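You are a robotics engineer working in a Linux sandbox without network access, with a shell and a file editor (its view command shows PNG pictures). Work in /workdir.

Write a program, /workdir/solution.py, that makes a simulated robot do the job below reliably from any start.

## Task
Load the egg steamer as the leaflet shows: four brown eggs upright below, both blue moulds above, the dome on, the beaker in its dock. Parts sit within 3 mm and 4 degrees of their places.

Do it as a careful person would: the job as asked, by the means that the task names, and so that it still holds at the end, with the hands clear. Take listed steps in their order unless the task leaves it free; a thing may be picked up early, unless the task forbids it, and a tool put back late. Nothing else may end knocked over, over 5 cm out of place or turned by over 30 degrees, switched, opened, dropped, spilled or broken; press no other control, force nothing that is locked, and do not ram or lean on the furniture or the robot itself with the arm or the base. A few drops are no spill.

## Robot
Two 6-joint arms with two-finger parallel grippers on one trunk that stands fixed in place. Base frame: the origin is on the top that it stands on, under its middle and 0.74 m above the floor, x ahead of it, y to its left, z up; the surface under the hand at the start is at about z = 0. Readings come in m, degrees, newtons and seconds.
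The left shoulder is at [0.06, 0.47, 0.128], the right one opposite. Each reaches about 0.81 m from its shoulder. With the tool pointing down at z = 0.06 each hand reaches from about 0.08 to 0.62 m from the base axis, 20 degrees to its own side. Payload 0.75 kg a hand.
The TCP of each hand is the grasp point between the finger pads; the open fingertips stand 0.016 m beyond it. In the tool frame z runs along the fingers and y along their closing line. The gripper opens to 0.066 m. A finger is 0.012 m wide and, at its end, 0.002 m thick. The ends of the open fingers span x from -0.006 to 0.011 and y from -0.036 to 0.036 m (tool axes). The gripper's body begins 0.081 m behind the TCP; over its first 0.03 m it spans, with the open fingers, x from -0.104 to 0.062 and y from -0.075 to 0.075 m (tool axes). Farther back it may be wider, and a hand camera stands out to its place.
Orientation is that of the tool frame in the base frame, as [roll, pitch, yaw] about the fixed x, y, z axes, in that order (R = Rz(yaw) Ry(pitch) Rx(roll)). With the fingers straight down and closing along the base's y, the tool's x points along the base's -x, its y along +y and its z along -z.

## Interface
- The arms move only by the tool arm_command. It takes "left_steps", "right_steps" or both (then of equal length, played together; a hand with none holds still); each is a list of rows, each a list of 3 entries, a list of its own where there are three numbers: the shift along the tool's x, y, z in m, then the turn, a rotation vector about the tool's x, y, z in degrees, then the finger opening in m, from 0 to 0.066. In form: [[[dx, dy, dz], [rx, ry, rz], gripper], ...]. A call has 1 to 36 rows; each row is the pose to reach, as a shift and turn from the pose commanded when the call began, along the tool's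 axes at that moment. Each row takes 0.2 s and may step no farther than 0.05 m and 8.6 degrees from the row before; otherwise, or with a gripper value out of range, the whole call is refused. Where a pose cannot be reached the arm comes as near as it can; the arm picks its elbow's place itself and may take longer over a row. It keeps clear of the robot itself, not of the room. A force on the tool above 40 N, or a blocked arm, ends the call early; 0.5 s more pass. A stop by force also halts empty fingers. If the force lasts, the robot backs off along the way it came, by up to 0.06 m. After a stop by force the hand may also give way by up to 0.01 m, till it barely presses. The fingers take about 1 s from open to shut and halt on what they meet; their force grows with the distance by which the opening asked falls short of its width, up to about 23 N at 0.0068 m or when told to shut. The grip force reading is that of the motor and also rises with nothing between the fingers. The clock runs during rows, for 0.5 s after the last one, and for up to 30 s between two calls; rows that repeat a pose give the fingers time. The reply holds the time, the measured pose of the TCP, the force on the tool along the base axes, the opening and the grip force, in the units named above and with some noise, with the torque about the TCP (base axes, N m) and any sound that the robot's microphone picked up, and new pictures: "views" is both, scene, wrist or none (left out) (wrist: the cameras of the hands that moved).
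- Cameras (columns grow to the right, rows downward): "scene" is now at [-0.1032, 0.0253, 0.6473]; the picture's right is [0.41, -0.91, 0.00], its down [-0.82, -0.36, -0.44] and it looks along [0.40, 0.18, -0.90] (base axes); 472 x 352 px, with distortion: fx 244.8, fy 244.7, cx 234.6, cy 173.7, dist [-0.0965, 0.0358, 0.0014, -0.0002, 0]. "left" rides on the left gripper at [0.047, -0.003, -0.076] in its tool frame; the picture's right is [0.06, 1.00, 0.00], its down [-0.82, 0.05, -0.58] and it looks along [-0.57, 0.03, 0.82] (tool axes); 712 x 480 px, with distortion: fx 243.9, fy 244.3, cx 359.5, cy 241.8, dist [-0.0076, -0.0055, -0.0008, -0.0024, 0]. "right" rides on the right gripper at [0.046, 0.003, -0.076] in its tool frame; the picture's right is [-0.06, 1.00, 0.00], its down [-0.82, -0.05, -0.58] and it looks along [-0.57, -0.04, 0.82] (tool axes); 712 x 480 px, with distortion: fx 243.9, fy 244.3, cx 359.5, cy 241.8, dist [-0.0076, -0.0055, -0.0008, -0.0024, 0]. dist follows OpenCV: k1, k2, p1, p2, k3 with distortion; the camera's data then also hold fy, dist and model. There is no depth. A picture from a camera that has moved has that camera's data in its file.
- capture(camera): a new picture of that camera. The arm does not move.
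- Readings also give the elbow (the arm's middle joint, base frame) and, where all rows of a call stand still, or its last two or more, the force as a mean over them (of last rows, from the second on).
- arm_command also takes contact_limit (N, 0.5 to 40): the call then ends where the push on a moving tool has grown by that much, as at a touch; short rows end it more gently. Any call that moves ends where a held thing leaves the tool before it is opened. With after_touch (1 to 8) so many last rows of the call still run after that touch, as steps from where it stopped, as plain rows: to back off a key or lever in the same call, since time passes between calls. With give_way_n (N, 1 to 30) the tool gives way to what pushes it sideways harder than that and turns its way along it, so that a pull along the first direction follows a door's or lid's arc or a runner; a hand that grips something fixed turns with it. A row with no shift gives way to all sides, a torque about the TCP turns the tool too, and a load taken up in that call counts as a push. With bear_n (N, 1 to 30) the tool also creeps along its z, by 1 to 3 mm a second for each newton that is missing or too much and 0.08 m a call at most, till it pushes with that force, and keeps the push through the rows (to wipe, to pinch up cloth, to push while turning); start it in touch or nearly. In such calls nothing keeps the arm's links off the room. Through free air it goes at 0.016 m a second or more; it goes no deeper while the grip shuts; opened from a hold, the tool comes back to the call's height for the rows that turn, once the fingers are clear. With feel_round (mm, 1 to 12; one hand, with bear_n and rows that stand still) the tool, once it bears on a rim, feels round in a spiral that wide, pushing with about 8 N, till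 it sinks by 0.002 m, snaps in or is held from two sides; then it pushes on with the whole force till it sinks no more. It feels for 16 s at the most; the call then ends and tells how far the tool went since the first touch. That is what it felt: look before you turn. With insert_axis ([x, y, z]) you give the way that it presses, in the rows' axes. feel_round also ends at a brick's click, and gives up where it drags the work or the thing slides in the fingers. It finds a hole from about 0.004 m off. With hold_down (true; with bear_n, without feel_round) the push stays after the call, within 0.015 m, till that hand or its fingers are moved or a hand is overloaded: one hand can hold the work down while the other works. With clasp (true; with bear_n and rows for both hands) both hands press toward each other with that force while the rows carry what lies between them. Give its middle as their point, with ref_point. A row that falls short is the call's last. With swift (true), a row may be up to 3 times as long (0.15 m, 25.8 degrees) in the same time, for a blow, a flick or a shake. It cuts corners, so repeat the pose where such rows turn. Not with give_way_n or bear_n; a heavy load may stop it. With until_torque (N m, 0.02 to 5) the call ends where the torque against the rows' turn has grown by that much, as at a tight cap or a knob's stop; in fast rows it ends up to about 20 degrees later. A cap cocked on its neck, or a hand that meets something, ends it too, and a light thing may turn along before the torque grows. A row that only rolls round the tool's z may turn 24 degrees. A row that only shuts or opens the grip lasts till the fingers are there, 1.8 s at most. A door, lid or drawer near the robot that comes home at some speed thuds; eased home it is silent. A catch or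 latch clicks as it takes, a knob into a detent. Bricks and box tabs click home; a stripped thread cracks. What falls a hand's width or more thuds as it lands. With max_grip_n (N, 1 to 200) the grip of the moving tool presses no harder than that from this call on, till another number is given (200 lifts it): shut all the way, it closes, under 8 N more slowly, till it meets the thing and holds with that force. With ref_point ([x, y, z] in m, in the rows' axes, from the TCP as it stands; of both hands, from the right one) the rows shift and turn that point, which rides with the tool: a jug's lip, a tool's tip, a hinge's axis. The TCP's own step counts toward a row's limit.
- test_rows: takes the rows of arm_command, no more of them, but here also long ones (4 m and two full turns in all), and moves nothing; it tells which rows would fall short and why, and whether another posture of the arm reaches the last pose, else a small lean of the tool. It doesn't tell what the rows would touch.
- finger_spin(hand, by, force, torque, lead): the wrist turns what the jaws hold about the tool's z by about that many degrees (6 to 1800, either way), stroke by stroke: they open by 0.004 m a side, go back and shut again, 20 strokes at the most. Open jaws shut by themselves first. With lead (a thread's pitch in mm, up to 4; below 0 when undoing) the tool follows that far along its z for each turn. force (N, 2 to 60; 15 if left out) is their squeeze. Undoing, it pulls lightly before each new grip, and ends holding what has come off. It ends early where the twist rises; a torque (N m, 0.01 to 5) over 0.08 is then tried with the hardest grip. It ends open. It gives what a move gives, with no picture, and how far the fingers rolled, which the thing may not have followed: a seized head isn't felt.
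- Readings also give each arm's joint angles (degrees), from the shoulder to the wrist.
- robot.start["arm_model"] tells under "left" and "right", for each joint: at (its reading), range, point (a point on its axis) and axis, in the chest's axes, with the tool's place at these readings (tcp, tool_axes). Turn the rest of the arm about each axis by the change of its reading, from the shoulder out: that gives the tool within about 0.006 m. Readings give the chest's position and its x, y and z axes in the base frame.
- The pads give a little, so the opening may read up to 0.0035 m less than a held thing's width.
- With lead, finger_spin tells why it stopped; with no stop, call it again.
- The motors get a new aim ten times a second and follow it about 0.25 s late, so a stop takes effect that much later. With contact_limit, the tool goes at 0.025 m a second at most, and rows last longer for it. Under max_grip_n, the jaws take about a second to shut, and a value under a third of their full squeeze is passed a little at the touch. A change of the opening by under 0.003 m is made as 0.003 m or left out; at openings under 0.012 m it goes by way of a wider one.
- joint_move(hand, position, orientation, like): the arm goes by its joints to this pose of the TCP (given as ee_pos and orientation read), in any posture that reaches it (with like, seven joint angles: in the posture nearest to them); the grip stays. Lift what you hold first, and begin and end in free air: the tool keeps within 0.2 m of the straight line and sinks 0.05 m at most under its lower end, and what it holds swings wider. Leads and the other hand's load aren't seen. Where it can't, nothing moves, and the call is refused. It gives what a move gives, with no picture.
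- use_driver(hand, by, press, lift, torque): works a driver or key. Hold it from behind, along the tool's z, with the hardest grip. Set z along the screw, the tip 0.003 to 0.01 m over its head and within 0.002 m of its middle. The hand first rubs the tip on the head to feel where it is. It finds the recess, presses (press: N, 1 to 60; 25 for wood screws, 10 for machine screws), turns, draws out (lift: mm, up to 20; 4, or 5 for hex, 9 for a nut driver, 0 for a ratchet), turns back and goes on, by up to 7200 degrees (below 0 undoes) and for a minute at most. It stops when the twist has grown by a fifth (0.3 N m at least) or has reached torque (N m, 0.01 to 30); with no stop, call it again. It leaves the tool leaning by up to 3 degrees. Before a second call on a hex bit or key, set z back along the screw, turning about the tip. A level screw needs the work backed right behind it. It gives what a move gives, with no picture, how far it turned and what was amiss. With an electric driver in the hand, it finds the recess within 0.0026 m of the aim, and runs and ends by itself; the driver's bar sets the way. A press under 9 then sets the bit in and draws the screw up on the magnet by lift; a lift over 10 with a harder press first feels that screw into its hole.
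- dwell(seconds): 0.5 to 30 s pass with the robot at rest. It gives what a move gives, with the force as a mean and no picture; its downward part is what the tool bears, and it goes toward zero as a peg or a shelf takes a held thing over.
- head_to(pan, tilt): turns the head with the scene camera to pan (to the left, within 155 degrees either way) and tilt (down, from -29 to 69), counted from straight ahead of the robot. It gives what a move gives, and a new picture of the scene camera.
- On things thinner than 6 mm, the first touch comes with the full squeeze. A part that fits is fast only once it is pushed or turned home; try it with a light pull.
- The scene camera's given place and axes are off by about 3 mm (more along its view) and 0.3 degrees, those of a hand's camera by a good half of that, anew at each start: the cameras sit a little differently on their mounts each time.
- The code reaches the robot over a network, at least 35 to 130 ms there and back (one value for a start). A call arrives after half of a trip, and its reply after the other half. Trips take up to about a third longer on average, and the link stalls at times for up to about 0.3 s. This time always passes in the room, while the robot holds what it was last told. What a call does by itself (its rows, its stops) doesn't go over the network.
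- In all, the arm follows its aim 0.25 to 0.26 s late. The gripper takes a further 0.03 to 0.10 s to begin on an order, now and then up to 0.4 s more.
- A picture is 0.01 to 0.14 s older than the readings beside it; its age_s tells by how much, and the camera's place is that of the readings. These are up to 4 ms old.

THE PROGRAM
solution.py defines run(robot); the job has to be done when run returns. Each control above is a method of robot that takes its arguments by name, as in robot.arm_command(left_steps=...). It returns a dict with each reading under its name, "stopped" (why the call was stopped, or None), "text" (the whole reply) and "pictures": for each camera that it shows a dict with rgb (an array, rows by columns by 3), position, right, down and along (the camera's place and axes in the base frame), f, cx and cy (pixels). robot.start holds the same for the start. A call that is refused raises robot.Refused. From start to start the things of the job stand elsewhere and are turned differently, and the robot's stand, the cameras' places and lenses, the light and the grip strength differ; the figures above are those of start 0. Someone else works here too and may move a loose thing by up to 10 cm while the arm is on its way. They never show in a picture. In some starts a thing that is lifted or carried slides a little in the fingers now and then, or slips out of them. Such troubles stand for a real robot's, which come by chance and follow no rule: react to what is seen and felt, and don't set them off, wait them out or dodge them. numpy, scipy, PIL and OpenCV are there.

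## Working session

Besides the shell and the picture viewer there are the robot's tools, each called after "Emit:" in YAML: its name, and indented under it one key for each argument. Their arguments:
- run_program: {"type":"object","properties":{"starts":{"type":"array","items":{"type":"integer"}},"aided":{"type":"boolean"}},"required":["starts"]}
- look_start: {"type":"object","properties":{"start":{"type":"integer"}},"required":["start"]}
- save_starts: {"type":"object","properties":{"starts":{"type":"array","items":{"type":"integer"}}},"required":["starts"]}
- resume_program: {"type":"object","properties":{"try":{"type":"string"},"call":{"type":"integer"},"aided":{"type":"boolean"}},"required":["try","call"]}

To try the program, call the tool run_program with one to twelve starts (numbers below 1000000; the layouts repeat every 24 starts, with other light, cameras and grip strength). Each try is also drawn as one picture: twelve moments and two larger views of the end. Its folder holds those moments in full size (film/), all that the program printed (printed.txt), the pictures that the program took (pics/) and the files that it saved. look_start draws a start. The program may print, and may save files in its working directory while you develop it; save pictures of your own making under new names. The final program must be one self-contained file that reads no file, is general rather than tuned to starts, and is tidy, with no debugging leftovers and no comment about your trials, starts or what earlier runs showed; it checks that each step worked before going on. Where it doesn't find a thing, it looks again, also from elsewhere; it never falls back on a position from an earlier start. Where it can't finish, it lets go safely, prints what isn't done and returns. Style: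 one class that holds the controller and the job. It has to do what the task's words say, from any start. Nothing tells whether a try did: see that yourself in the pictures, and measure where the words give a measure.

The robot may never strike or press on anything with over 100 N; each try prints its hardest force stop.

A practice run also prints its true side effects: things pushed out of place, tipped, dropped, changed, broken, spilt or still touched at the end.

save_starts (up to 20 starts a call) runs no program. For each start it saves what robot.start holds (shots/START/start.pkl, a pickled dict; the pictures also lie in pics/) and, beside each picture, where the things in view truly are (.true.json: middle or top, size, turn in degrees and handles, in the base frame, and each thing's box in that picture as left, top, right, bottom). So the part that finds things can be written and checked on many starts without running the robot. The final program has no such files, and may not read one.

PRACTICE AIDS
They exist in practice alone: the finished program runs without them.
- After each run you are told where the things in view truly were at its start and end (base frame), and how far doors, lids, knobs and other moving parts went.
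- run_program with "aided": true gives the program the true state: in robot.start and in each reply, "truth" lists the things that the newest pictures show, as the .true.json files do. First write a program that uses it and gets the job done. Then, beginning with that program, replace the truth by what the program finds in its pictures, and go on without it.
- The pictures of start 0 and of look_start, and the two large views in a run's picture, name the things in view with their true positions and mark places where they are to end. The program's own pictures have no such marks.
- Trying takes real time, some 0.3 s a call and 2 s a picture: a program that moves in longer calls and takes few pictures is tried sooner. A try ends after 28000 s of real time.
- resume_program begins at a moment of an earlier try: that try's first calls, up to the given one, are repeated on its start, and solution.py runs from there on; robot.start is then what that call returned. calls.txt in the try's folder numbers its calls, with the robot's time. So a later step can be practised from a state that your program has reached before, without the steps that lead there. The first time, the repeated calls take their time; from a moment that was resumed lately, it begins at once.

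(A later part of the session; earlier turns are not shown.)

```bash
cd /workdir && cat dev/src/p1_geometry.py dev/src/p2_shapes.py
```

```text
"""Load the egg steamer in the leaflet's order: pan, rack, eggs, tier, moulds, dome, beaker.

Things are found by their colours and measured by fitting their outlines to the pictures. One Kalman
filter takes all these fits and keeps the places of the things together with the errors of the arms'
readings and of the cameras' mounts. Grasps and paths are chosen for reach and clearance. Every
part is looked at before it is taken, while it is held and after it is put in.

Lengths are in metres and angles in radians, except in the tables of shapes (millimetres).
A pose is a 4 x 4 matrix; a twist is a shift followed by a rotation vector.
"""
import itertools
from types import SimpleNamespace as Record

import cv2
import numpy as np
from scipy.spatial.transform import Rotation

MM = 0.001
DEG = np.pi / 180
X, Y, Z = range(3)


# ---------------------------------------------------------------------------- geometry

def about(axis, angle):
    """Rotation matrices about a coordinate axis."""
    angle = np.asarray(angle, float)
    i, j = (axis + 1) % 3, (axis + 2) % 3
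    rotation = np.zeros(angle.shape + (3, 3))
    rotation[..., axis, axis] = 1
    rotation[..., i, i] = rotation[..., j, j] = np.cos(angle)
    rotation[..., j, i] = np.sin(angle)
    rotation[..., i, j] = -np.sin(angle)
    return rotation


def frame(position=(0, 0, 0), rotation=np.eye(3)):
    position = np.asarray(position, float)
    pose = np.zeros(np.broadcast_shapes(position.shape[:-1], rotation.shape[:-2]) + (4, 4))
    pose[..., :3, :3] = rotation
    pose[..., :3, 3] = position
    pose[..., 3, 3] = 1
    return pose


def spin(angle):
    return frame(rotation=about(Z, angle))


def raised(pose, height):
    return frame((0, 0, height)) @ pose


def upward(pose, height):
    """Poses on the way straight up."""
    return frame(np.linspace(0, 1, 2 + int(height / 0.012))[:, None] * (0, 0, height)) @ pose


def inverse(pose):
    back = np.swapaxes(pose[..., :3, :3], -1, -2)
    return frame(-(back @ pose[..., :3, 3:])[..., 0], back)


def moved(pose, points):
    """Points (n x 3) taken through one pose or through each of many."""
    return points @ np.swapaxes(pose[..., :3, :3], -1, -2) + pose[..., None, :3, 3]


def pose_of(twist):
    twist = np.asarray(twist, float)
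    return frame(twist[..., :3], Rotation.from_rotvec(twist[..., 3:]).as_matrix())


def twist_of(pose):
    return np.concatenate([pose[..., :3, 3], Rotation.from_matrix(pose[..., :3, :3]).as_rotvec()], -1)


def heading(pose):
    return np.arctan2(pose[..., Y, X], pose[..., X, X])


def lean(pose):
    return np.arccos(np.clip(pose[..., Z, Z], -1, 1))


def wrapped(angle, period=2 * np.pi):
    return (angle + period / 2) % period - period / 2


def length(vectors):
    return np.linalg.norm(vectors, axis=-1)


def unit(vectors):
    return vectors / (length(vectors)[..., None] + 1e-12)


def grid(*axes):
    return np.stack(np.meshgrid(*axes, indexing="ij"), -1).reshape(-1, len(axes)).astype(float)


def adjoint(pose):
    """Takes twists from a pose's own frame to the frame that the pose is given in."""
    rotation = pose[:3, :3]
    return np.block([[rotation, np.cross(pose[:3, 3], rotation.T).T], [np.zeros((3, 3)), rotation]])


def seen_from(pose, covariance):
    """The covariance of a twist, taken into the frame of this pose."""
    change = adjoint(inverse(pose))
    return change @ covariance @ change.T


def spread(shift, turn, rise=None, tilt=None):
    """Covariance of a twist from standard deviations in millimetres and degrees."""
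    rise = shift if rise is None else rise
    tilt = turn if tilt is None else tilt
    return np.diag(np.r_[shift * MM, shift * MM, rise * MM, tilt * DEG, tilt * DEG, turn * DEG] ** 2)


# ---------------------------------------------------------------------------- arm kinematics

JOINTS = [0, 1, 3, 4, 5, 6]
LINK_MASSES = (0.8, 1.1, 1.1)
REACH = 0.588


def links_of(model, chest):
    """Link sizes and joint ranges from the robot's own description of an arm."""
    points = np.array(model["point"])[JOINTS] + chest
    waist = np.arctan2(-model["axis"][1][X], model["axis"][1][Y])
    upper = (about(Z, waist) @ about(Y, model["at"][1] * DEG)).T @ (points[2] - points[1])
    return Record(shoulder=points[1], upper=upper * [1, 0, 1], fore=length(points[4] - points[2]),
                  hand=length(np.array(model["tcp"]) + chest - points[4]),
                  limits=np.array(model["range"])[JOINTS] * DEG)


def chain(links, joints):
    """The tool's pose, the elbow, the wrist and the joints' axes at these joint angles."""
    rotations = [np.eye(3)]
    axes = (Z, Y, Y, Z, Y, Z)
    for index, axis in enumerate(axes):
        rotations.append(rotations[-1] @ about(axis, joints[..., index]))
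    elbow = links.shoulder + rotations[2] @ links.upper
    wrist = elbow + links.fore * rotations[3][..., Z]
    return Record(tool=frame(wrist + links.hand * rotations[6][..., Z], rotations[6]), elbow=elbow, wrist=wrist,
                  axes=[rotation[..., axis] for rotation, axis in zip(rotations[1:], axes)])


def joints_for(links, tool):
    """Joint angles, elbow up, that give these tool poses."""
    wrist = tool[..., :3, 3] - links.hand * tool[..., :3, Z] - links.shoulder
    upper, span = length(links.upper), length(wrist)
    bend = np.arccos(np.clip((span ** 2 - upper ** 2 - links.fore ** 2) / (2 * upper * links.fore), -1, 1))
    slope = (np.arctan2(length(wrist[..., :2]), wrist[..., Z])
             - np.arctan2(links.fore * np.sin(bend), upper + links.fore * np.cos(bend)))
    crook = np.arctan2(links.upper[X], links.upper[Z])
    waist = np.arctan2(wrist[..., Y], wrist[..., X])
    rest = np.swapaxes(about(Z, waist) @ about(Y, slope + bend), -1, -2) @ tool[..., :3, :3]
    return np.stack([waist, slope - crook, bend + crook, np.arctan2(rest[..., Y, Z], rest[..., X, Z]), lean(rest),
                     np.arctan2(rest[..., Z, Y], -rest[..., Z, X])], -1)


def within_reach(links, path):
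    """The path, drawn level toward the shoulder where the wrist wouldn't reach."""
    wrist = path[:, :3, 3] - links.hand * path[:, :3, Z] - links.shoulder
    excess = np.maximum(length(wrist[:, :2]) - np.sqrt(np.maximum(REACH ** 2 - wrist[:, Z] ** 2, 0)), 0)
    return frame(-unit(wrist * [1, 1, 0]) * excess[:, None]) @ path


def pointing(yaw, pitch=0.0):
    """A hand pointing down; yaw turns its front from the base's x, pitch swings its fingers to the front."""
    return frame(rotation=about(Z, yaw) @ about(Y, np.pi - np.asarray(pitch)))


def weight_torques(links, joints, load=0.0):
    """Torque (N m) that the arm's weight and a load (kg) at the TCP put on each joint."""
    arm = chain(links, joints)
    tcp = arm.tool[..., :3, 3]
    weights = [(1, LINK_MASSES[0], links.shoulder + 0.66 * (arm.elbow - links.shoulder)),
               (2, LINK_MASSES[1], (arm.elbow + arm.wrist) / 2),
               (5, LINK_MASSES[2], arm.wrist + 0.4 * (tcp - arm.wrist)), (5, load, tcp)]
    pivots = [links.shoulder, links.shoulder, arm.elbow, arm.wrist, arm.wrist, arm.wrist]
    torques = []
    for index, (axis, pivot) in enumerate(zip(arm.axes, pivots)):
        moment = sum(9.81 * mass * (centre - pivot) for last, mass, centre in weights if last >= index)
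        torques.append(axis[..., Y] * moment[..., X] - axis[..., X] * moment[..., Y])
    return np.stack(torques, -1)


# ---------------------------------------------------------------------------- shapes

# How the colour changes when an edge is crossed from the inside to the outside.
DARK, LIGHT, WARM, BLUE, ANY = (1, 1, 1), (-1, -1, -1), (-1, 0, 1), (1, 0, -1), (0, 0, 0)
# Which part of a rim makes an edge: the range of the cosine between its outward way and the camera.
ALL_ROUND, FAR_SIDE, NEAR_SIDE = (-1, 1), (-1, -0.03), (0.12, 1)
SOLID = 1000

# Colours against the table's, as logarithms of red/green, blue/green and green: mean and deviation.
COLOURS = {
    "table": ((0.0, 0.0, -0.1), (0.03, 0.035, 0.2)),
    "cream": ((0.13, -0.2, -0.1), (0.04, 0.07, 0.3)),
    "paper": ((0.115, -0.1, 0.0), (0.03, 0.03, 0.25)),
    "steel": ((0.13, -0.08, -0.7), (0.035, 0.035, 0.6)),
    "grey": ((0.02, -0.025, -0.82), (0.03, 0.03, 0.24)),
    "teal": ((-0.045, -0.015, -0.62), (0.03, 0.03, 0.18)),
    "black": ((0.06, -0.03, -1.6), (0.1, 0.1, 0.35)),
    "shell": ((0.47, -0.54, -0.38), (0.08, 0.08, 0.3)),
    "wood": ((0.31, -0.44, -0.19), (0.05, 0.06, 0.25)),
    "yolk": ((0.15, -0.57, 0.15), (0.09, 0.18, 0.16)),
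    "amber": ((0.45, -1.05, -0.6), (0.18, 0.42, 0.5)),
}


def outline(half_x, half_y, corner, z, at=(0, 0), step=5.0):
    """Points round a level rounded rectangle, and the outward way at each."""
    points, outward = [], []
    corners = np.array([(1, 1), (-1, 1), (-1, -1), (1, -1), (1, 1)]) * (half_x - corner, half_y - corner)
    for side, (first, second) in enumerate(zip(corners, corners[1:])):
        count = max(6, round(corner * np.pi / 2 / step))
        straight = round(length(second - first) / step)
        angles = (side + np.r_[(np.arange(count) + 0.5) / count, np.ones(straight)]) * np.pi / 2
        share = np.r_[np.zeros(count), (np.arange(straight) + 0.5) / max(straight, 1)]
        outward.append(np.c_[np.cos(angles), np.sin(angles), 0 * angles])
        points.append(np.c_[first + share[:, None] * (second - first) + at, 0 * angles + z] + corner * outward[-1])
    return np.vstack(points) * MM, np.vstack(outward)


def disc(radius):
    return radius, radius, radius


def rim(size, z, tint, facing=ALL_ROUND, at=(0, 0)):
    """Rows of point, outward way, tint and facing range for an edge that lies level in the part."""
    points, outward = outline(*size, z, at)
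    return np.c_[points, outward, np.tile(tint + facing, (len(points), 1))]


def body(levels, tint):
    """A convex body through these (size, z) levels, of which the silhouette is seen."""
    return np.vstack([outline(*size, z, step=1.5)[0] for size, z in levels]), tint


def solid(size, bottom, top, wall=SOLID, at=(0, 0)):
    """An upright rounded block, or a tube if it has a wall."""
    return np.array([*at, *size, bottom, top, wall]) * MM


def patch(colour, points, weight=1.0):
    """Points that show a colour or, with a weight below zero, don't."""
    return colour, np.array(points, float) * MM, weight


def ring(size, z, at=(0, 0)):
    return outline(*size, z, at, step=20)[0] / MM


def edges(rims=(), bodies=()):
    return Record(rims=np.vstack([np.zeros((0, 11)), *rims]), bodies=bodies)


def shape(near, far=None, solids=(), glass=(), patches=(), period=0.0, mass=0.05):
    """Near and far are the edges that show from close by and from afar.

    Solids hide what lies behind them and glass doesn't. A period of 0 marks a round thing.
    """
    blocks = np.array([*solids, *glass])
    return Record(near=near, far=far or near, solids=blocks[:len(solids)], blocks=blocks,
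                  patches=patches, period=period * DEG, mass=mass, height=blocks[:, 6].max(),
                  radius=(length(blocks[:, :2]) + length(blocks[:, 2:4] - blocks[:, 4:5]) + blocks[:, 4]).max(),
                  skin=np.vstack([outline(*block[2:5] / MM, z / MM, block[:2] / MM, step=15)[0]
                                  for block in blocks for z in block[5:7]]))


BASE_OUTSIDE, RECESS, WELL = (79, 73, 33), (73, 67, 27), (64.6, 58.6, 18.6)
TRAY, TIER_INSIDE = (71, 65, 25.2), (68.2, 62.2, 22.5)
PAN, PAN_INSIDE, DOME = (62.5, 56.5, 17), (59.9, 53.8, 14.3), (67, 61, 21)
DOCK = (103.6, 0)
RACK_HOLES = list(itertools.product((-34, 34), (-30, 30)))
HOLDER_HOLES = list(itertools.product((-34, 34), (-34, 34)))
TIER_RINGS = [(-36, 0), (36, 0)]
EGG_LEVELS = [(disc(21.5 * np.sin(angle)), 28 - 28 * np.cos(angle)) for angle in np.linspace(0.05, np.pi - 0.05, 40)]
BEAKER_LEVELS = [(disc(14.5), 0), (disc(18), 60)]
DOME_KNOB = [(disc(14), 51), (disc(14), 63), (disc(11), 67)]
HOLDER = (61, 61, 14)
LEAFLET_SLOPE = 0.506


def leaflet_points(across, heights):
    return np.array([(LEAFLET_SLOPE * z, y, z) for y, z in grid(across, heights)])


SHAPES = {
    "base": shape(
        edges([rim(BASE_OUTSIDE, 61, ANY, FAR_SIDE), rim(BASE_OUTSIDE, 61, LIGHT, NEAR_SIDE), rim(RECESS, 61, DARK),
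               rim(RECESS, 51, LIGHT, FAR_SIDE), rim(WELL, 51, DARK, FAR_SIDE), rim(WELL, 29.3, LIGHT, (-1, -0.15)),
               rim(disc(45.2), 29.3, ANY), rim(disc(20.9), 28.5, ANY, at=DOCK), rim(disc(17), 28.5, DARK, at=DOCK)]),
        edges([rim(BASE_OUTSIDE, 61, LIGHT, NEAR_SIDE), rim(disc(45.2), 29.3, BLUE), rim(disc(15), 28.5, DARK, at=DOCK),
               rim(disc(20.9), 0, WARM, NEAR_SIDE, DOCK)], [body([(BASE_OUTSIDE, 0), (BASE_OUTSIDE, 61)], ANY)]),
        solids=[solid(BASE_OUTSIDE, 51, 61, 6), solid(BASE_OUTSIDE, 29, 51, 14.4), solid(BASE_OUTSIDE, 0, 29),
                solid(disc(21), 0, 28.5, 4, DOCK)],
        patches=[patch("cream", ring((76, 70, 30), 61)), patch("cream", ring((62, 56, 18), 51)),
                 patch("paper", ring(disc(25), 29.3), 0.4), patch("cream", ring(disc(15), 22, DOCK), 1.5),
                 patch("cream", ring((150, 100, 50), 15, (10, 0)), -0.5)],
        period=360),
    "pan": shape(
        edges([rim(PAN, 19, ANY), rim(PAN_INSIDE, 19, ANY, FAR_SIDE), rim(PAN_INSIDE, 4, ANY, (-1, -0.2))]),
        edges([], [body([(PAN, 0), (PAN, 19)], ANY)]),
        solids=[solid(PAN, 3, 19, 2.7), solid(PAN, 0, 3)],
        patches=[patch("steel", ring((52, 46, 10), 12)), patch("steel", ring(disc(25), 12), 0.5),
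                 patch("steel", ring((76, 70, 25), 10), -1)],
        period=180, mass=0.1),
    "rack": shape(
        edges([rim(TRAY, 3, ANY, (-1, 0)), rim(TRAY, 0, ANY, (0, 1))]
              + [rim(disc(18.8), z, tint, side, at) for at in RACK_HOLES
                 for z, tint, side in ((3, ANY, (0, 1)), (3, DARK, (-1, -0.25)), (0, ANY, (-1, 0)))]),
        edges([rim(TRAY, 1.5, ANY)] + [rim(disc(18.3), 1.5, ANY, at=at) for at in RACK_HOLES]),
        solids=[solid(TRAY, -0.3, 0), solid(disc(6), 3, 36), solid(disc(8), 36, 50)],
        glass=[solid(TRAY, 0, 3)],
        patches=[patch("grey", ring((64, 58, 20), 3)), patch("grey", ring((30, 3, 3), 3), 0.4),
                 patch("grey", np.vstack([ring(disc(7), 2, at)[::4] for at in RACK_HOLES]), -1),
                 patch("grey", ring((82, 76, 32), 0), -0.5)],
        period=180),
    "tier": shape(
        edges([rim(TRAY, 66, DARK, FAR_SIDE), rim(TIER_INSIDE, 66, DARK, (-1, -0.15)), rim(TIER_INSIDE, 59, LIGHT, (-1, -0.3))]
              + [rim(disc(20), 63.8, DARK, (-1, -0.15), at) for at in TIER_RINGS]
              + [rim(disc(22.2), 63.8, LIGHT, (0.15, 1), at) for at in TIER_RINGS]
              + [rim(disc(22.2), 59, DARK, (0.4, 1), at) for at in TIER_RINGS]
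              + [rim((25, 1.75, 1.75), 59, DARK, (-1, -0.1), (0, y)) for y in (-48, -40, -32, 32, 40, 48)]),
        edges([rim(disc(20), 61, ANY, at=at) for at in TIER_RINGS], [body([(TRAY, 0), (TRAY, 66)], DARK)]),
        solids=[solid(TRAY, 56, 59), solid(TRAY, 59, 66, 2.8), solid(disc(6.5), 59, 89)],
        glass=[solid(TRAY, 0, 56, 3)],
        patches=[patch("grey", ring((62, 56, 18), 62)), patch("grey", ring((34, 26, 10), 60)),
                 patch("grey", ring((84, 78, 34), 62), -0.7)],
        period=180, mass=0.12),
    "dome": shape(
        edges([rim((63.7, 57.4, 17.6), 0, ANY, (-1, -0.2))], [body([(DOME, 0), (DOME, 42)], ANY), body(DOME_KNOB, DARK)]),
        edges([], [body([(DOME, 0), (DOME, 42)], ANY), body(DOME_KNOB, DARK)]),
        solids=[solid(disc(7), 45, 51), solid(disc(14), 51, 67)],
        glass=[solid(DOME, 0, 45)],
        patches=[patch("teal", ring((56, 50, 15), 25)), patch("black", ring(disc(6), 60), 0.7),
                 patch("teal", ring((88, 82, 32), 25), -0.5)],
        period=180, mass=0.09),
    "egg": shape(
        edges([], [body(EGG_LEVELS, WARM)]),
        solids=[solid(disc(15), 0, 8), solid(disc(21.5), 8, 46), solid(disc(16), 46, 56)],
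        patches=[patch("shell", np.vstack([ring(disc(13), 28)[::2], ring(disc(5), 38)[::6], ring(disc(5), 18)[::6]])),
                 patch("shell", ring(disc(32), 28), -0.6)],
        mass=0.06),
    "mould": shape(
        edges([rim(disc(21.8), 30, WARM, (0, 1)), rim(disc(21.3), 27.5, WARM, FAR_SIDE)],
              [body([(disc(18), 0), (disc(24), 30)], BLUE)]),
        edges([rim(disc(21), 29, WARM), rim(disc(18), 0, DARK, (0.25, 1))]),
        solids=[solid(disc(17), 0, 12), solid(disc(24), 24, 27), solid(disc(24), 27, 30, 2)],
        glass=[solid(disc(22), 10, 24)],
        patches=[patch("yolk", ring(disc(13), 28)), patch("yolk", ring(disc(30), 28), -0.6)],
        mass=0.04),
    "beaker": shape(
        edges([rim(disc(14.8), 60, DARK), rim(disc(18), 60, LIGHT, (0.2, 1))], [body(BEAKER_LEVELS, WARM)]),
        edges([rim(disc(13), 60, DARK)], [body(BEAKER_LEVELS, WARM)]),
        solids=[solid(disc(16), 0, 30, 3), solid(disc(18), 30, 60, 3)],
        patches=[patch("amber", np.vstack([ring(disc(9), z)[::3] for z in (15, 35, 55)])),
                 patch("amber", ring(disc(36), 35), -0.5)],
        mass=0.02),
    "holder": shape(
        edges([rim(HOLDER, 19, WARM, FAR_SIDE), rim(HOLDER, 0, WARM, NEAR_SIDE)]
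              + [rim(disc(19), 19, DARK, FAR_SIDE, at) for at in HOLDER_HOLES]),
        solids=[solid(HOLDER, 0, 19)],
        patches=[patch("wood", ring((56, 56, 14), 19)), patch("wood", ring((72, 72, 20), 12), -1),
                 patch("wood", np.vstack([grid([0], range(-50, 51, 10), [19]), grid(range(-50, 51, 10), [0], [19])]))],
        period=90),
    "leaflet": shape(
        edges([], [(leaflet_points((-210, 210), (0, 265)) * MM, ANY)]),
        glass=[solid((150, 210, 1), 0, z + 24, at=(150 + LEAFLET_SLOPE * z, 0)) for z in range(0, 265, 24)],
        patches=[patch("paper", leaflet_points(range(-200, 201, 40), range(10, 260, 40))),
                 patch("paper", leaflet_points((-228, 228), range(10, 260, 20)), -0.5),
                 patch("paper", grid([-15], range(-200, 201, 20), [0]), -0.5)],
        period=360),
}
MAST = np.array([solid(disc(53), 0, 40), solid(disc(42), 40, 85), solid(disc(32), 85, 200, at=(-10, 0)),
                 solid(disc(34), 200, 400, at=(-35, 0)), solid(disc(38), 400, 600, at=(-80, 0)),
                 solid(disc(90), 580, 800, at=(-130, 0))])
TURRET = np.array([solid(disc(104), 0, 25), solid(disc(68), 25, 165), solid((70, 50, 10), 0, 65, at=(-140, 0))])


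def block_distances(blocks, points):
    """Signed level distance of points (... x blocks x 3) from the outline of each block."""
    beyond = abs(points[..., :2] - blocks[:, :2]) - blocks[:, 2:4] + blocks[:, 4:5]
    return length(np.maximum(beyond, 0)) + np.minimum(beyond.max(-1), 0) - blocks[:, 4]


def distance_from(blocks, points):
    """Signed distance of points from the nearest of the blocks."""
    points = points[..., None, :]
    level = block_distances(blocks, points)
    level = np.maximum(level, -level - blocks[:, 7])
    upright = np.maximum(blocks[:, 5] - points[..., Z], points[..., Z] - blocks[:, 6])
    outside = np.hypot(np.maximum(level, 0), np.maximum(upright, 0))
    return (outside + np.minimum(np.maximum(level, upright), 0)).min(-1)


def hidden_by(blocks, points, eye, margin):
    """Whether the blocks, grown by the margin, stand between each of the points and the eye."""
    points = points[:, None]
    sight = eye - points
    climb = np.where(abs(sight[..., Z]) < 1e-6, 1e-6, sight[..., Z])
    ends = np.stack([blocks[:, 5] - points[..., Z], blocks[:, 6] - points[..., Z]]) / climb
    first, last = np.maximum(ends.min(0), 1.5 * MM / length(sight)), np.minimum(ends.max(0), 1)
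    nearest = ((blocks[:, :2] - points[..., :2]) * sight[..., :2]).sum(-1) / (length(sight[..., :2]) ** 2 + 1e-12)
    shares = np.stack([first, (first + last) / 2, last, np.clip(nearest, first, last)])
    level = block_distances(blocks, points + shares[..., None] * sight)
    return ((first < last) & (level.min(0) < margin) & (level.max(0) > -blocks[:, 7] - margin)).any(-1)


def hand_bodies(gap):
    """Corner points, in the tool's frame, of the two fingers and of the other bodies of a hand."""
    sections = [(16, -6, 6, 2), (-30, -21, 18, 23), (-46, -29, 28, 26), (-70, -29, 24, 32)]
    finger = np.vstack([grid((back, front), (0, thick), [z]) for z, back, front, thick in sections]) * MM
    finger[:, Y] += gap / 2
    boxes = [grid((-30, 30), (-75, 75), (-111, -81)), grid((20, 62), (-22, 22), (-115, -72)),
             grid((-104, -20), (-32, 32), (-150, -85)), grid((-36, 36), (-36, 36), (-235, -111))]
    return [finger, finger * [1, -1, 1]] + [box * MM for box in boxes]


def hand_points(gap):
    """Points on the hand's surface, and how much room each should have beyond that of the fingers."""
    left, right, *boxes = hand_bodies(gap)
    shares = np.linspace(0, 1, 6, endpoint=False)[:, None, None]
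    fingers = np.vstack([(finger[:-4] + shares * (finger[4:] - finger[:-4])).reshape(-1, 3) for finger in (left, right)])
    rest = np.vstack([grid(*(np.linspace(low, high, 2 + int((high - low) / 0.036)) for low, high in zip(box[0], box[-1])))
                      for box in boxes])
    return np.vstack([fingers, rest]), np.r_[np.zeros(len(fingers)), np.full(len(rest), 6 * MM)]
```

```bash
cd /workdir && cat dev/src/p3_vision.py
```

```text
# ---------------------------------------------------------------------------- vision

EDGE_WAYS = 8
NUDGE = 1e-5
NUDGES = pose_of(np.vstack([np.zeros(6), NUDGE * np.eye(6)]))


def camera_as_read(picture):
    axes = np.array([picture["right"], picture["down"], picture["along"]]).T
    return frame(picture["position"], Rotation.from_matrix(axes).as_matrix())


def view_of(picture):
    """A picture's lens and pixels. The maps made from it are added when they are first needed."""
    smooth = cv2.GaussianBlur(picture["rgb"].astype(np.float32), (0, 0), 0.6)
    grain = float(np.median(length(smooth[::4, 1::4] - smooth[::4, :-1:4][:, :smooth[:, 1::4].shape[1]])))
    return Record(focal=np.array([picture["f"], picture["fy"]]), centre=np.array([picture["cx"], picture["cy"]]),
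                  distortion=picture["dist"], smooth=smooth, faintest=max(1.6, 1.5 * grain),
                  masked=np.zeros(smooth.shape[:2], np.uint8), edge_map=None, colour_maps=None)


def project(view, points):
    """Pixels of points given in the camera's frame."""
    flat = points[..., :2] / np.maximum(points[..., 2:], 0.004)
    k1, k2, p1, p2, k3 = view.distortion
    bent = flat * np.minimum(1, 1.8 / (length(flat)[..., None] + 1e-9))
    x, y = bent[..., X], bent[..., Y]
    r2 = x * x + y * y
    gain = 1 + r2 * (k1 + r2 * (k2 + r2 * k3))
    skew = np.stack([2 * p1 * x * y + p2 * (r2 + 2 * x * x), p1 * (r2 + 2 * y * y) + 2 * p2 * x * y], -1)
    return (flat * gain[..., None] + skew) * view.focal + view.centre


def cells(view, pixels):
    rows, columns = view.masked.shape
    return (np.clip(pixels[..., 1] + 0.5, 0, rows - 1).astype(int),
            np.clip(pixels[..., 0] + 0.5, 0, columns - 1).astype(int))


def in_sight(view, pixels):
    inside = ((pixels > 3) & (pixels < np.array(view.masked.shape[::-1]) - 4)).all(-1)
    return inside & (view.masked[cells(view, pixels)] == 0)


def mask_bodies(view, bodies, border):
    """Leave out of the view what these convex bodies (points in the camera's frame) cover."""
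    for points in bodies:
        if (points[:, Z] > 0.01).any():
            hull = cv2.convexHull(np.clip(project(view, points), -5000, 5000).astype(np.int32))
            cv2.fillConvexPoly(view.masked, hull, 1)
            cv2.polylines(view.masked, [hull], True, 1, 2 * border)


def silhouette(points, eye):
    """Evenly spaced points round a convex body as the eye sees it, and the way the outline runs at each."""
    sight = unit(points.mean(0) - eye)
    across = unit(np.cross(sight, (0.6, 0.8, 0.01)))
    rays = points - eye
    flat = rays @ np.c_[across, np.cross(across, sight)] / np.maximum(rays @ sight, 0.004)[:, None]
    corners = points[cv2.convexHull(flat.astype(np.float32), returnPoints=False)[:, 0]]
    corners = np.vstack([corners, corners[:1]])
    run = np.r_[0, np.cumsum(length(np.diff(corners, axis=0)))]
    marks = np.linspace(0, run[-1], max(40, int(run[-1] / (4 * MM))), endpoint=False)
    behind, here, ahead = (np.stack([np.interp((marks + step) % run[-1], run, axis) for axis in corners.T], -1)
                           for step in (-1.5 * MM, 0, 1.5 * MM))
    return here, unit(ahead - behind)


def unblocked(points, eye, blockers):
    """Blockers are (pose of this thing in their frame, their solids)."""
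    free = np.ones(len(points), bool)
    for into, solids in blockers:
        free &= ~hidden_by(solids, moved(into, points), moved(into, eye[None])[0], 0.8 * MM)
    return free


def visible_edges(view, model, pose, blockers):
    """Points on the edges that show of a thing at this pose in the camera's frame, their ways and tints."""
    eye = inverse(pose)[:3, 3]
    drawing = model.near if length(eye) / view.focal[0] < 1.7 * MM else model.far
    rims = drawing.rims
    facing = (unit(eye - rims[:, :3]) * rims[:, 3:6]).sum(1)
    rims = rims[(facing >= rims[:, 9]) & (facing <= rims[:, 10]) & (eye[Z] > rims[:, Z])]
    rims = rims[~hidden_by(model.solids, rims[:, :3], eye, -0.5 * MM)]
    rows = [np.c_[rims[:, :3], np.cross((0, 0, 1), rims[:, 3:6]), rims[:, 6:9]]]
    for points, tint in drawing.bodies:
        points, ways = silhouette(points, eye)
        rows.append(np.c_[points, ways, np.tile(tint, (len(points), 1))])
    rows = np.vstack(rows)
    rows = rows[in_sight(view, project(view, moved(pose, rows[:, :3])))]
    rows = rows[unblocked(rows[:, :3], eye, blockers)]
    return rows[:, :3], rows[:, 3:6], rows[:, 6:]


def edge_normals(view, pose, points, ways):
    """Pixels of edge points, their outward normals, and how a twist of the thing moves them along these."""
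    pixels = project(view, moved(pose @ NUDGES, points))
    along = unit(project(view, moved(pose, points + NUDGE * ways)) - pixels[0])
    normals = np.c_[-along[:, 1], along[:, 0]]
    return pixels[0], normals, ((pixels[1:] - pixels[0]) * normals).sum(-1).T / NUDGE


def edge_offsets(view, pixels, normals, tints, reach):
    """How far along each normal a fitting edge lies, in pixels, and whether there is one."""
    steps = np.arange(-reach - 1, reach + 1.01, 0.5)
    line = pixels[:, None] + steps[:, None] * normals[:, None]
    along = np.c_[-normals[:, 1], normals[:, 0]][:, None]
    lanes = [cv2.remap(view.smooth, (line + side * along).astype(np.float32), None, cv2.INTER_CUBIC,
                       borderMode=cv2.BORDER_REPLICATE) for side in (-1.5, 0, 1.5)]
    mean = sum(lanes) / 3
    change = mean[:, 2:] - mean[:, :-2]
    strength = length(change)
    slant = length(lanes[2] - lanes[0])[:, 1:-1] / 3
    fitting = ((change * tints[:, None]).sum(-1) >= -0.1 * strength) & (strength > view.faintest) & (slant < 0.45 * strength)
    before, here, after = strength[:, :-2], strength[:, 1:-1], strength[:, 2:]
    score = ((here >= after) & (here > before) & fitting[:, 1:-1]) * np.sqrt(here) * np.exp(-(steps[2:-2] / reach) ** 2)
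    best = np.arange(len(pixels)), score.argmax(1)
    peak = 0.25 * (before[best] - after[best]) / np.minimum(before[best] + after[best] - 2 * here[best], -1e-6)
    return steps[2:-2][best[1]] + np.clip(peak, -0.5, 0.5), score[best] > 0


def fit_edges(view, model, pose, guess, doubt, blockers, reaches=(3, 2, 1.5, 1.5)):
    """Draw a thing's pose in the camera's frame onto the picture's edges, held near the guess by its doubt.

    The picture's evidence comes back as: slopes @ (twist from the fitted pose) = pulls, with unit noise.
    """
    stiffness = np.linalg.inv(doubt)
    for reach in reaches:
        points, ways, tints = visible_edges(view, model, pose, blockers)
        if len(points) < 12:
            return None
        pixels, normals, slopes = edge_normals(view, pose, points, ways)
        offsets, found = edge_offsets(view, pixels, normals, tints, reach)
        astray = twist_of(inverse(guess) @ pose)
        trust = found * min(1, 30 / len(points)) / 0.25 ** 2
        step = np.zeros(6)
        for tolerance in np.array([0.8, 0.5, 0.3, 0.25]) * reach:
            weights = trust / (1 + ((offsets - slopes @ step) / tolerance) ** 2)
            step = np.linalg.solve(slopes.T * weights @ slopes + stiffness,
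                                   slopes.T * weights @ offsets - stiffness @ astray)
        pose = pose @ pose_of(step)
    misses = offsets - slopes @ step
    evidence = np.linalg.qr(np.sqrt(weights)[:, None] * np.c_[slopes, misses], mode="r")[:6]
    astray += step
    return Record(pose=pose, slopes=evidence[:, :6], pulls=evidence[:, 6], count=len(points),
                  match=float(np.mean(found * np.exp(-(misses / 0.7) ** 2))), strain=astray @ stiffness @ astray)


def fit_bias(view, model, pose):
    """Blur and small faults of a shape bias a fit by a share of a pixel, which matters most for its depth."""
    middle = frame((0, 0, model.height / 2))
    sight = inverse(pose @ middle)[:3, 3]
    blur = np.hypot(0.3 * length(sight) / view.focal[0], 0.2 * MM)
    bias = spread(blur / MM, np.hypot(blur / model.radius / DEG, 0.1))
    bias[:3, :3] += np.outer(sight, sight) * (1.6 * blur / model.radius) ** 2
    bias[3:5, 3:5] *= 3
    return seen_from(inverse(middle), bias)


def edge_map(view):
    """For each of a few ways that an edge can run, every pixel's distance from the nearest such edge."""
    if view.edge_map is None:
        soft = cv2.GaussianBlur(view.smooth, (0, 0), 0.8)
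        slopes = np.stack([cv2.Sobel(soft, -1, 1, 0), cv2.Sobel(soft, -1, 0, 1)])
        strongest = (slopes ** 2).sum(0).argmax(-1)
        dx, dy = np.take_along_axis(slopes, strongest[None, ..., None], -1)[..., 0]
        edges = cv2.Canny((4 * dx).astype(np.int16), (4 * dy).astype(np.int16), 18 * view.faintest, 32 * view.faintest,
                          L2gradient=True) > 0
        rows, columns = np.nonzero(edges & (view.masked == 0))
        ways = np.arctan2(dy[rows, columns], dx[rows, columns])
        view.edge_map = np.empty((EDGE_WAYS, *edges.shape), np.float32)
        for index in range(EDGE_WAYS):
            alike = abs(wrapped(ways - index * np.pi / EDGE_WAYS, np.pi)) < 20 * DEG
            blank = np.ones(edges.shape, np.uint8)
            blank[rows[alike], columns[alike]] = 0
            view.edge_map[index] = cv2.distanceTransform(blank, cv2.DIST_L2, 3)
    return view.edge_map


def likely_poses(view, model, guess, doubt, blockers, count=4):
    """A few poses within the doubt about the guess at which the thing's edges lie near the picture's."""
    points, ways, _ = visible_edges(view, model, guess, blockers)
    if len(points) < 12:
        return []
    random = np.random.default_rng(0)
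    chosen = random.permutation(len(points))[:110]
    points = points[chosen]
    normals = edge_normals(view, guess, points, ways[chosen])[1]
    layers = np.round(np.arctan2(normals[:, 1], normals[:, 0]) / np.pi * EDGE_WAYS).astype(int) % EDGE_WAYS
    root = np.linalg.cholesky(doubt).T

    def rate(draws, tolerance):
        pixels = project(view, moved(guess @ pose_of(draws @ root), points))
        near = 1 / (1 + (edge_map(view)[(layers, *cells(view, pixels))] / tolerance) ** 2)
        return np.where(in_sight(view, pixels), near, 0.3).mean(-1) - 0.003 * (draws ** 2).sum(-1), pixels

    def distinct_best(scores, pixels, number, apart):
        best = []
        while len(best) < number and scores.max() > -1:
            best.append(scores.argmax())
            scores = np.where(length(pixels[:, ::10] - pixels[best[-1], ::10]).mean(-1) < apart, -1, scores)
        return best

    draws = 1.2 * random.standard_normal((2000, 6))
    scores, pixels = rate(draws, 3.0)
    sway = max(length(pixels - pixels.mean(0)).mean(), 2.0)
    draws = draws[distinct_best(scores, pixels, 10, 3.0)]
    for size, tolerance in zip(np.geomspace(0.5, min(0.2, 1.5 / sway), 5), (3.0, 2.5, 2.0, 1.5, 1.2)):
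        trials = draws[:, None] + size * np.vstack([np.zeros(6), random.standard_normal((49, 6))])
        scores = rate(trials.reshape(-1, 6), tolerance)[0].reshape(len(draws), -1)
        draws = trials[np.arange(len(draws)), scores.argmax(1)]
    return list(guess @ pose_of(draws[distinct_best(*rate(draws, 1.2), count, 1.5)] @ root))


def best_fit(view, model, guess, doubt, blockers, wide):
    """The best fit from the guess itself and, in a wide search, from other likely poses."""
    starts = [guess] + (likely_poses(view, model, guess, doubt, blockers) if wide else [])
    fits = [fit_edges(view, model, start, guess, doubt, blockers) for start in starts]
    fits = [fit for fit in fits if fit]
    most = max((fit.count for fit in fits), default=0)
    return max(fits, key=lambda fit: fit.match * (fit.count / most) ** 0.3 - 0.003 * fit.strain, default=None)


def colour_maps(view, camera):
    """How well each pixel goes with each named colour. The table's own colour is the measure."""
    if view.colour_maps is None:
        logs = np.log(view.smooth + 8)
        tones = np.stack([logs[..., 0] - logs[..., 1], logs[..., 2] - logs[..., 1], logs[..., 1]], -1)
        pixels = project(view, moved(inverse(camera), grid(np.arange(0.03, 0.52, 0.01), np.arange(-0.3, 0.7, 0.01), [0])))
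        table = tones[cells(view, pixels[in_sight(view, pixels)])]
        if len(table) < 20:
            table = tones[::8, ::8].reshape(-1, 3)
        table = table[table[:, 1] - table[:, 0] >= np.median(table[:, 1] - table[:, 0])]
        tones -= np.median(table[table[:, 2] >= np.percentile(table[:, 2], 30)], 0)
        likeness = {name: 1 / (1 + (((tones - np.float32(mean)) / np.float32(width)) ** 2).sum(-1) / 8) ** 3
                    for name, (mean, width) in COLOURS.items()}
        view.colour_maps = {name: 1.2 * like / (like + (name != "table") * likeness["table"] + 0.2) for name, like in likeness.items()}
    return view.colour_maps


def colour_scores(view, camera, model, poses):
    """How well the colours go with the thing at each of these poses in the base frame; 1 at best."""
    maps = colour_maps(view, camera)
    total = 0
    for colour, points, weight in model.patches:
        pixels = project(view, moved(inverse(camera) @ poses, points))
        total = total + weight * np.where(in_sight(view, pixels), maps[colour][cells(view, pixels)], 0.2).mean(-1)
    return total / sum(weight for _, _, weight in model.patches if weight > 0)


def colour_candidates(view, camera, model, spots, count):
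    """Upright poses at a few of these spots (n x 3) where the colours suggest the thing, each in all quarter turns."""
    colour, points, _ = model.patches[0]
    pixels = project(view, moved(inverse(camera) @ frame(spots), points[::2]))
    promise = (colour_maps(view, camera)[colour][cells(view, pixels)] * in_sight(view, pixels)).mean(-1)
    spots = spots[promise > 0.5 * promise.max()]
    turns = np.arange(0, model.period, 12 * DEG) if model.period else [0.0]
    quarters = np.arange(0, model.period - DEG, np.pi / 2) if model.period else [0.0]
    candidates = []
    if len(spots):
        scores = np.stack([colour_scores(view, camera, model, frame(spots, about(Z, turn))) for turn in turns], -1)
        while len(candidates) < count * len(quarters) and scores.max() > 0.1:
            spot, turn = np.unravel_index(scores.argmax(), scores.shape)
            candidates += [frame(spots[spot], about(Z, turns[turn] + quarter)) for quarter in quarters]
            scores[length(spots - spots[spot]) < max(0.025, 0.4 * model.radius)] = 0
    return candidates
```

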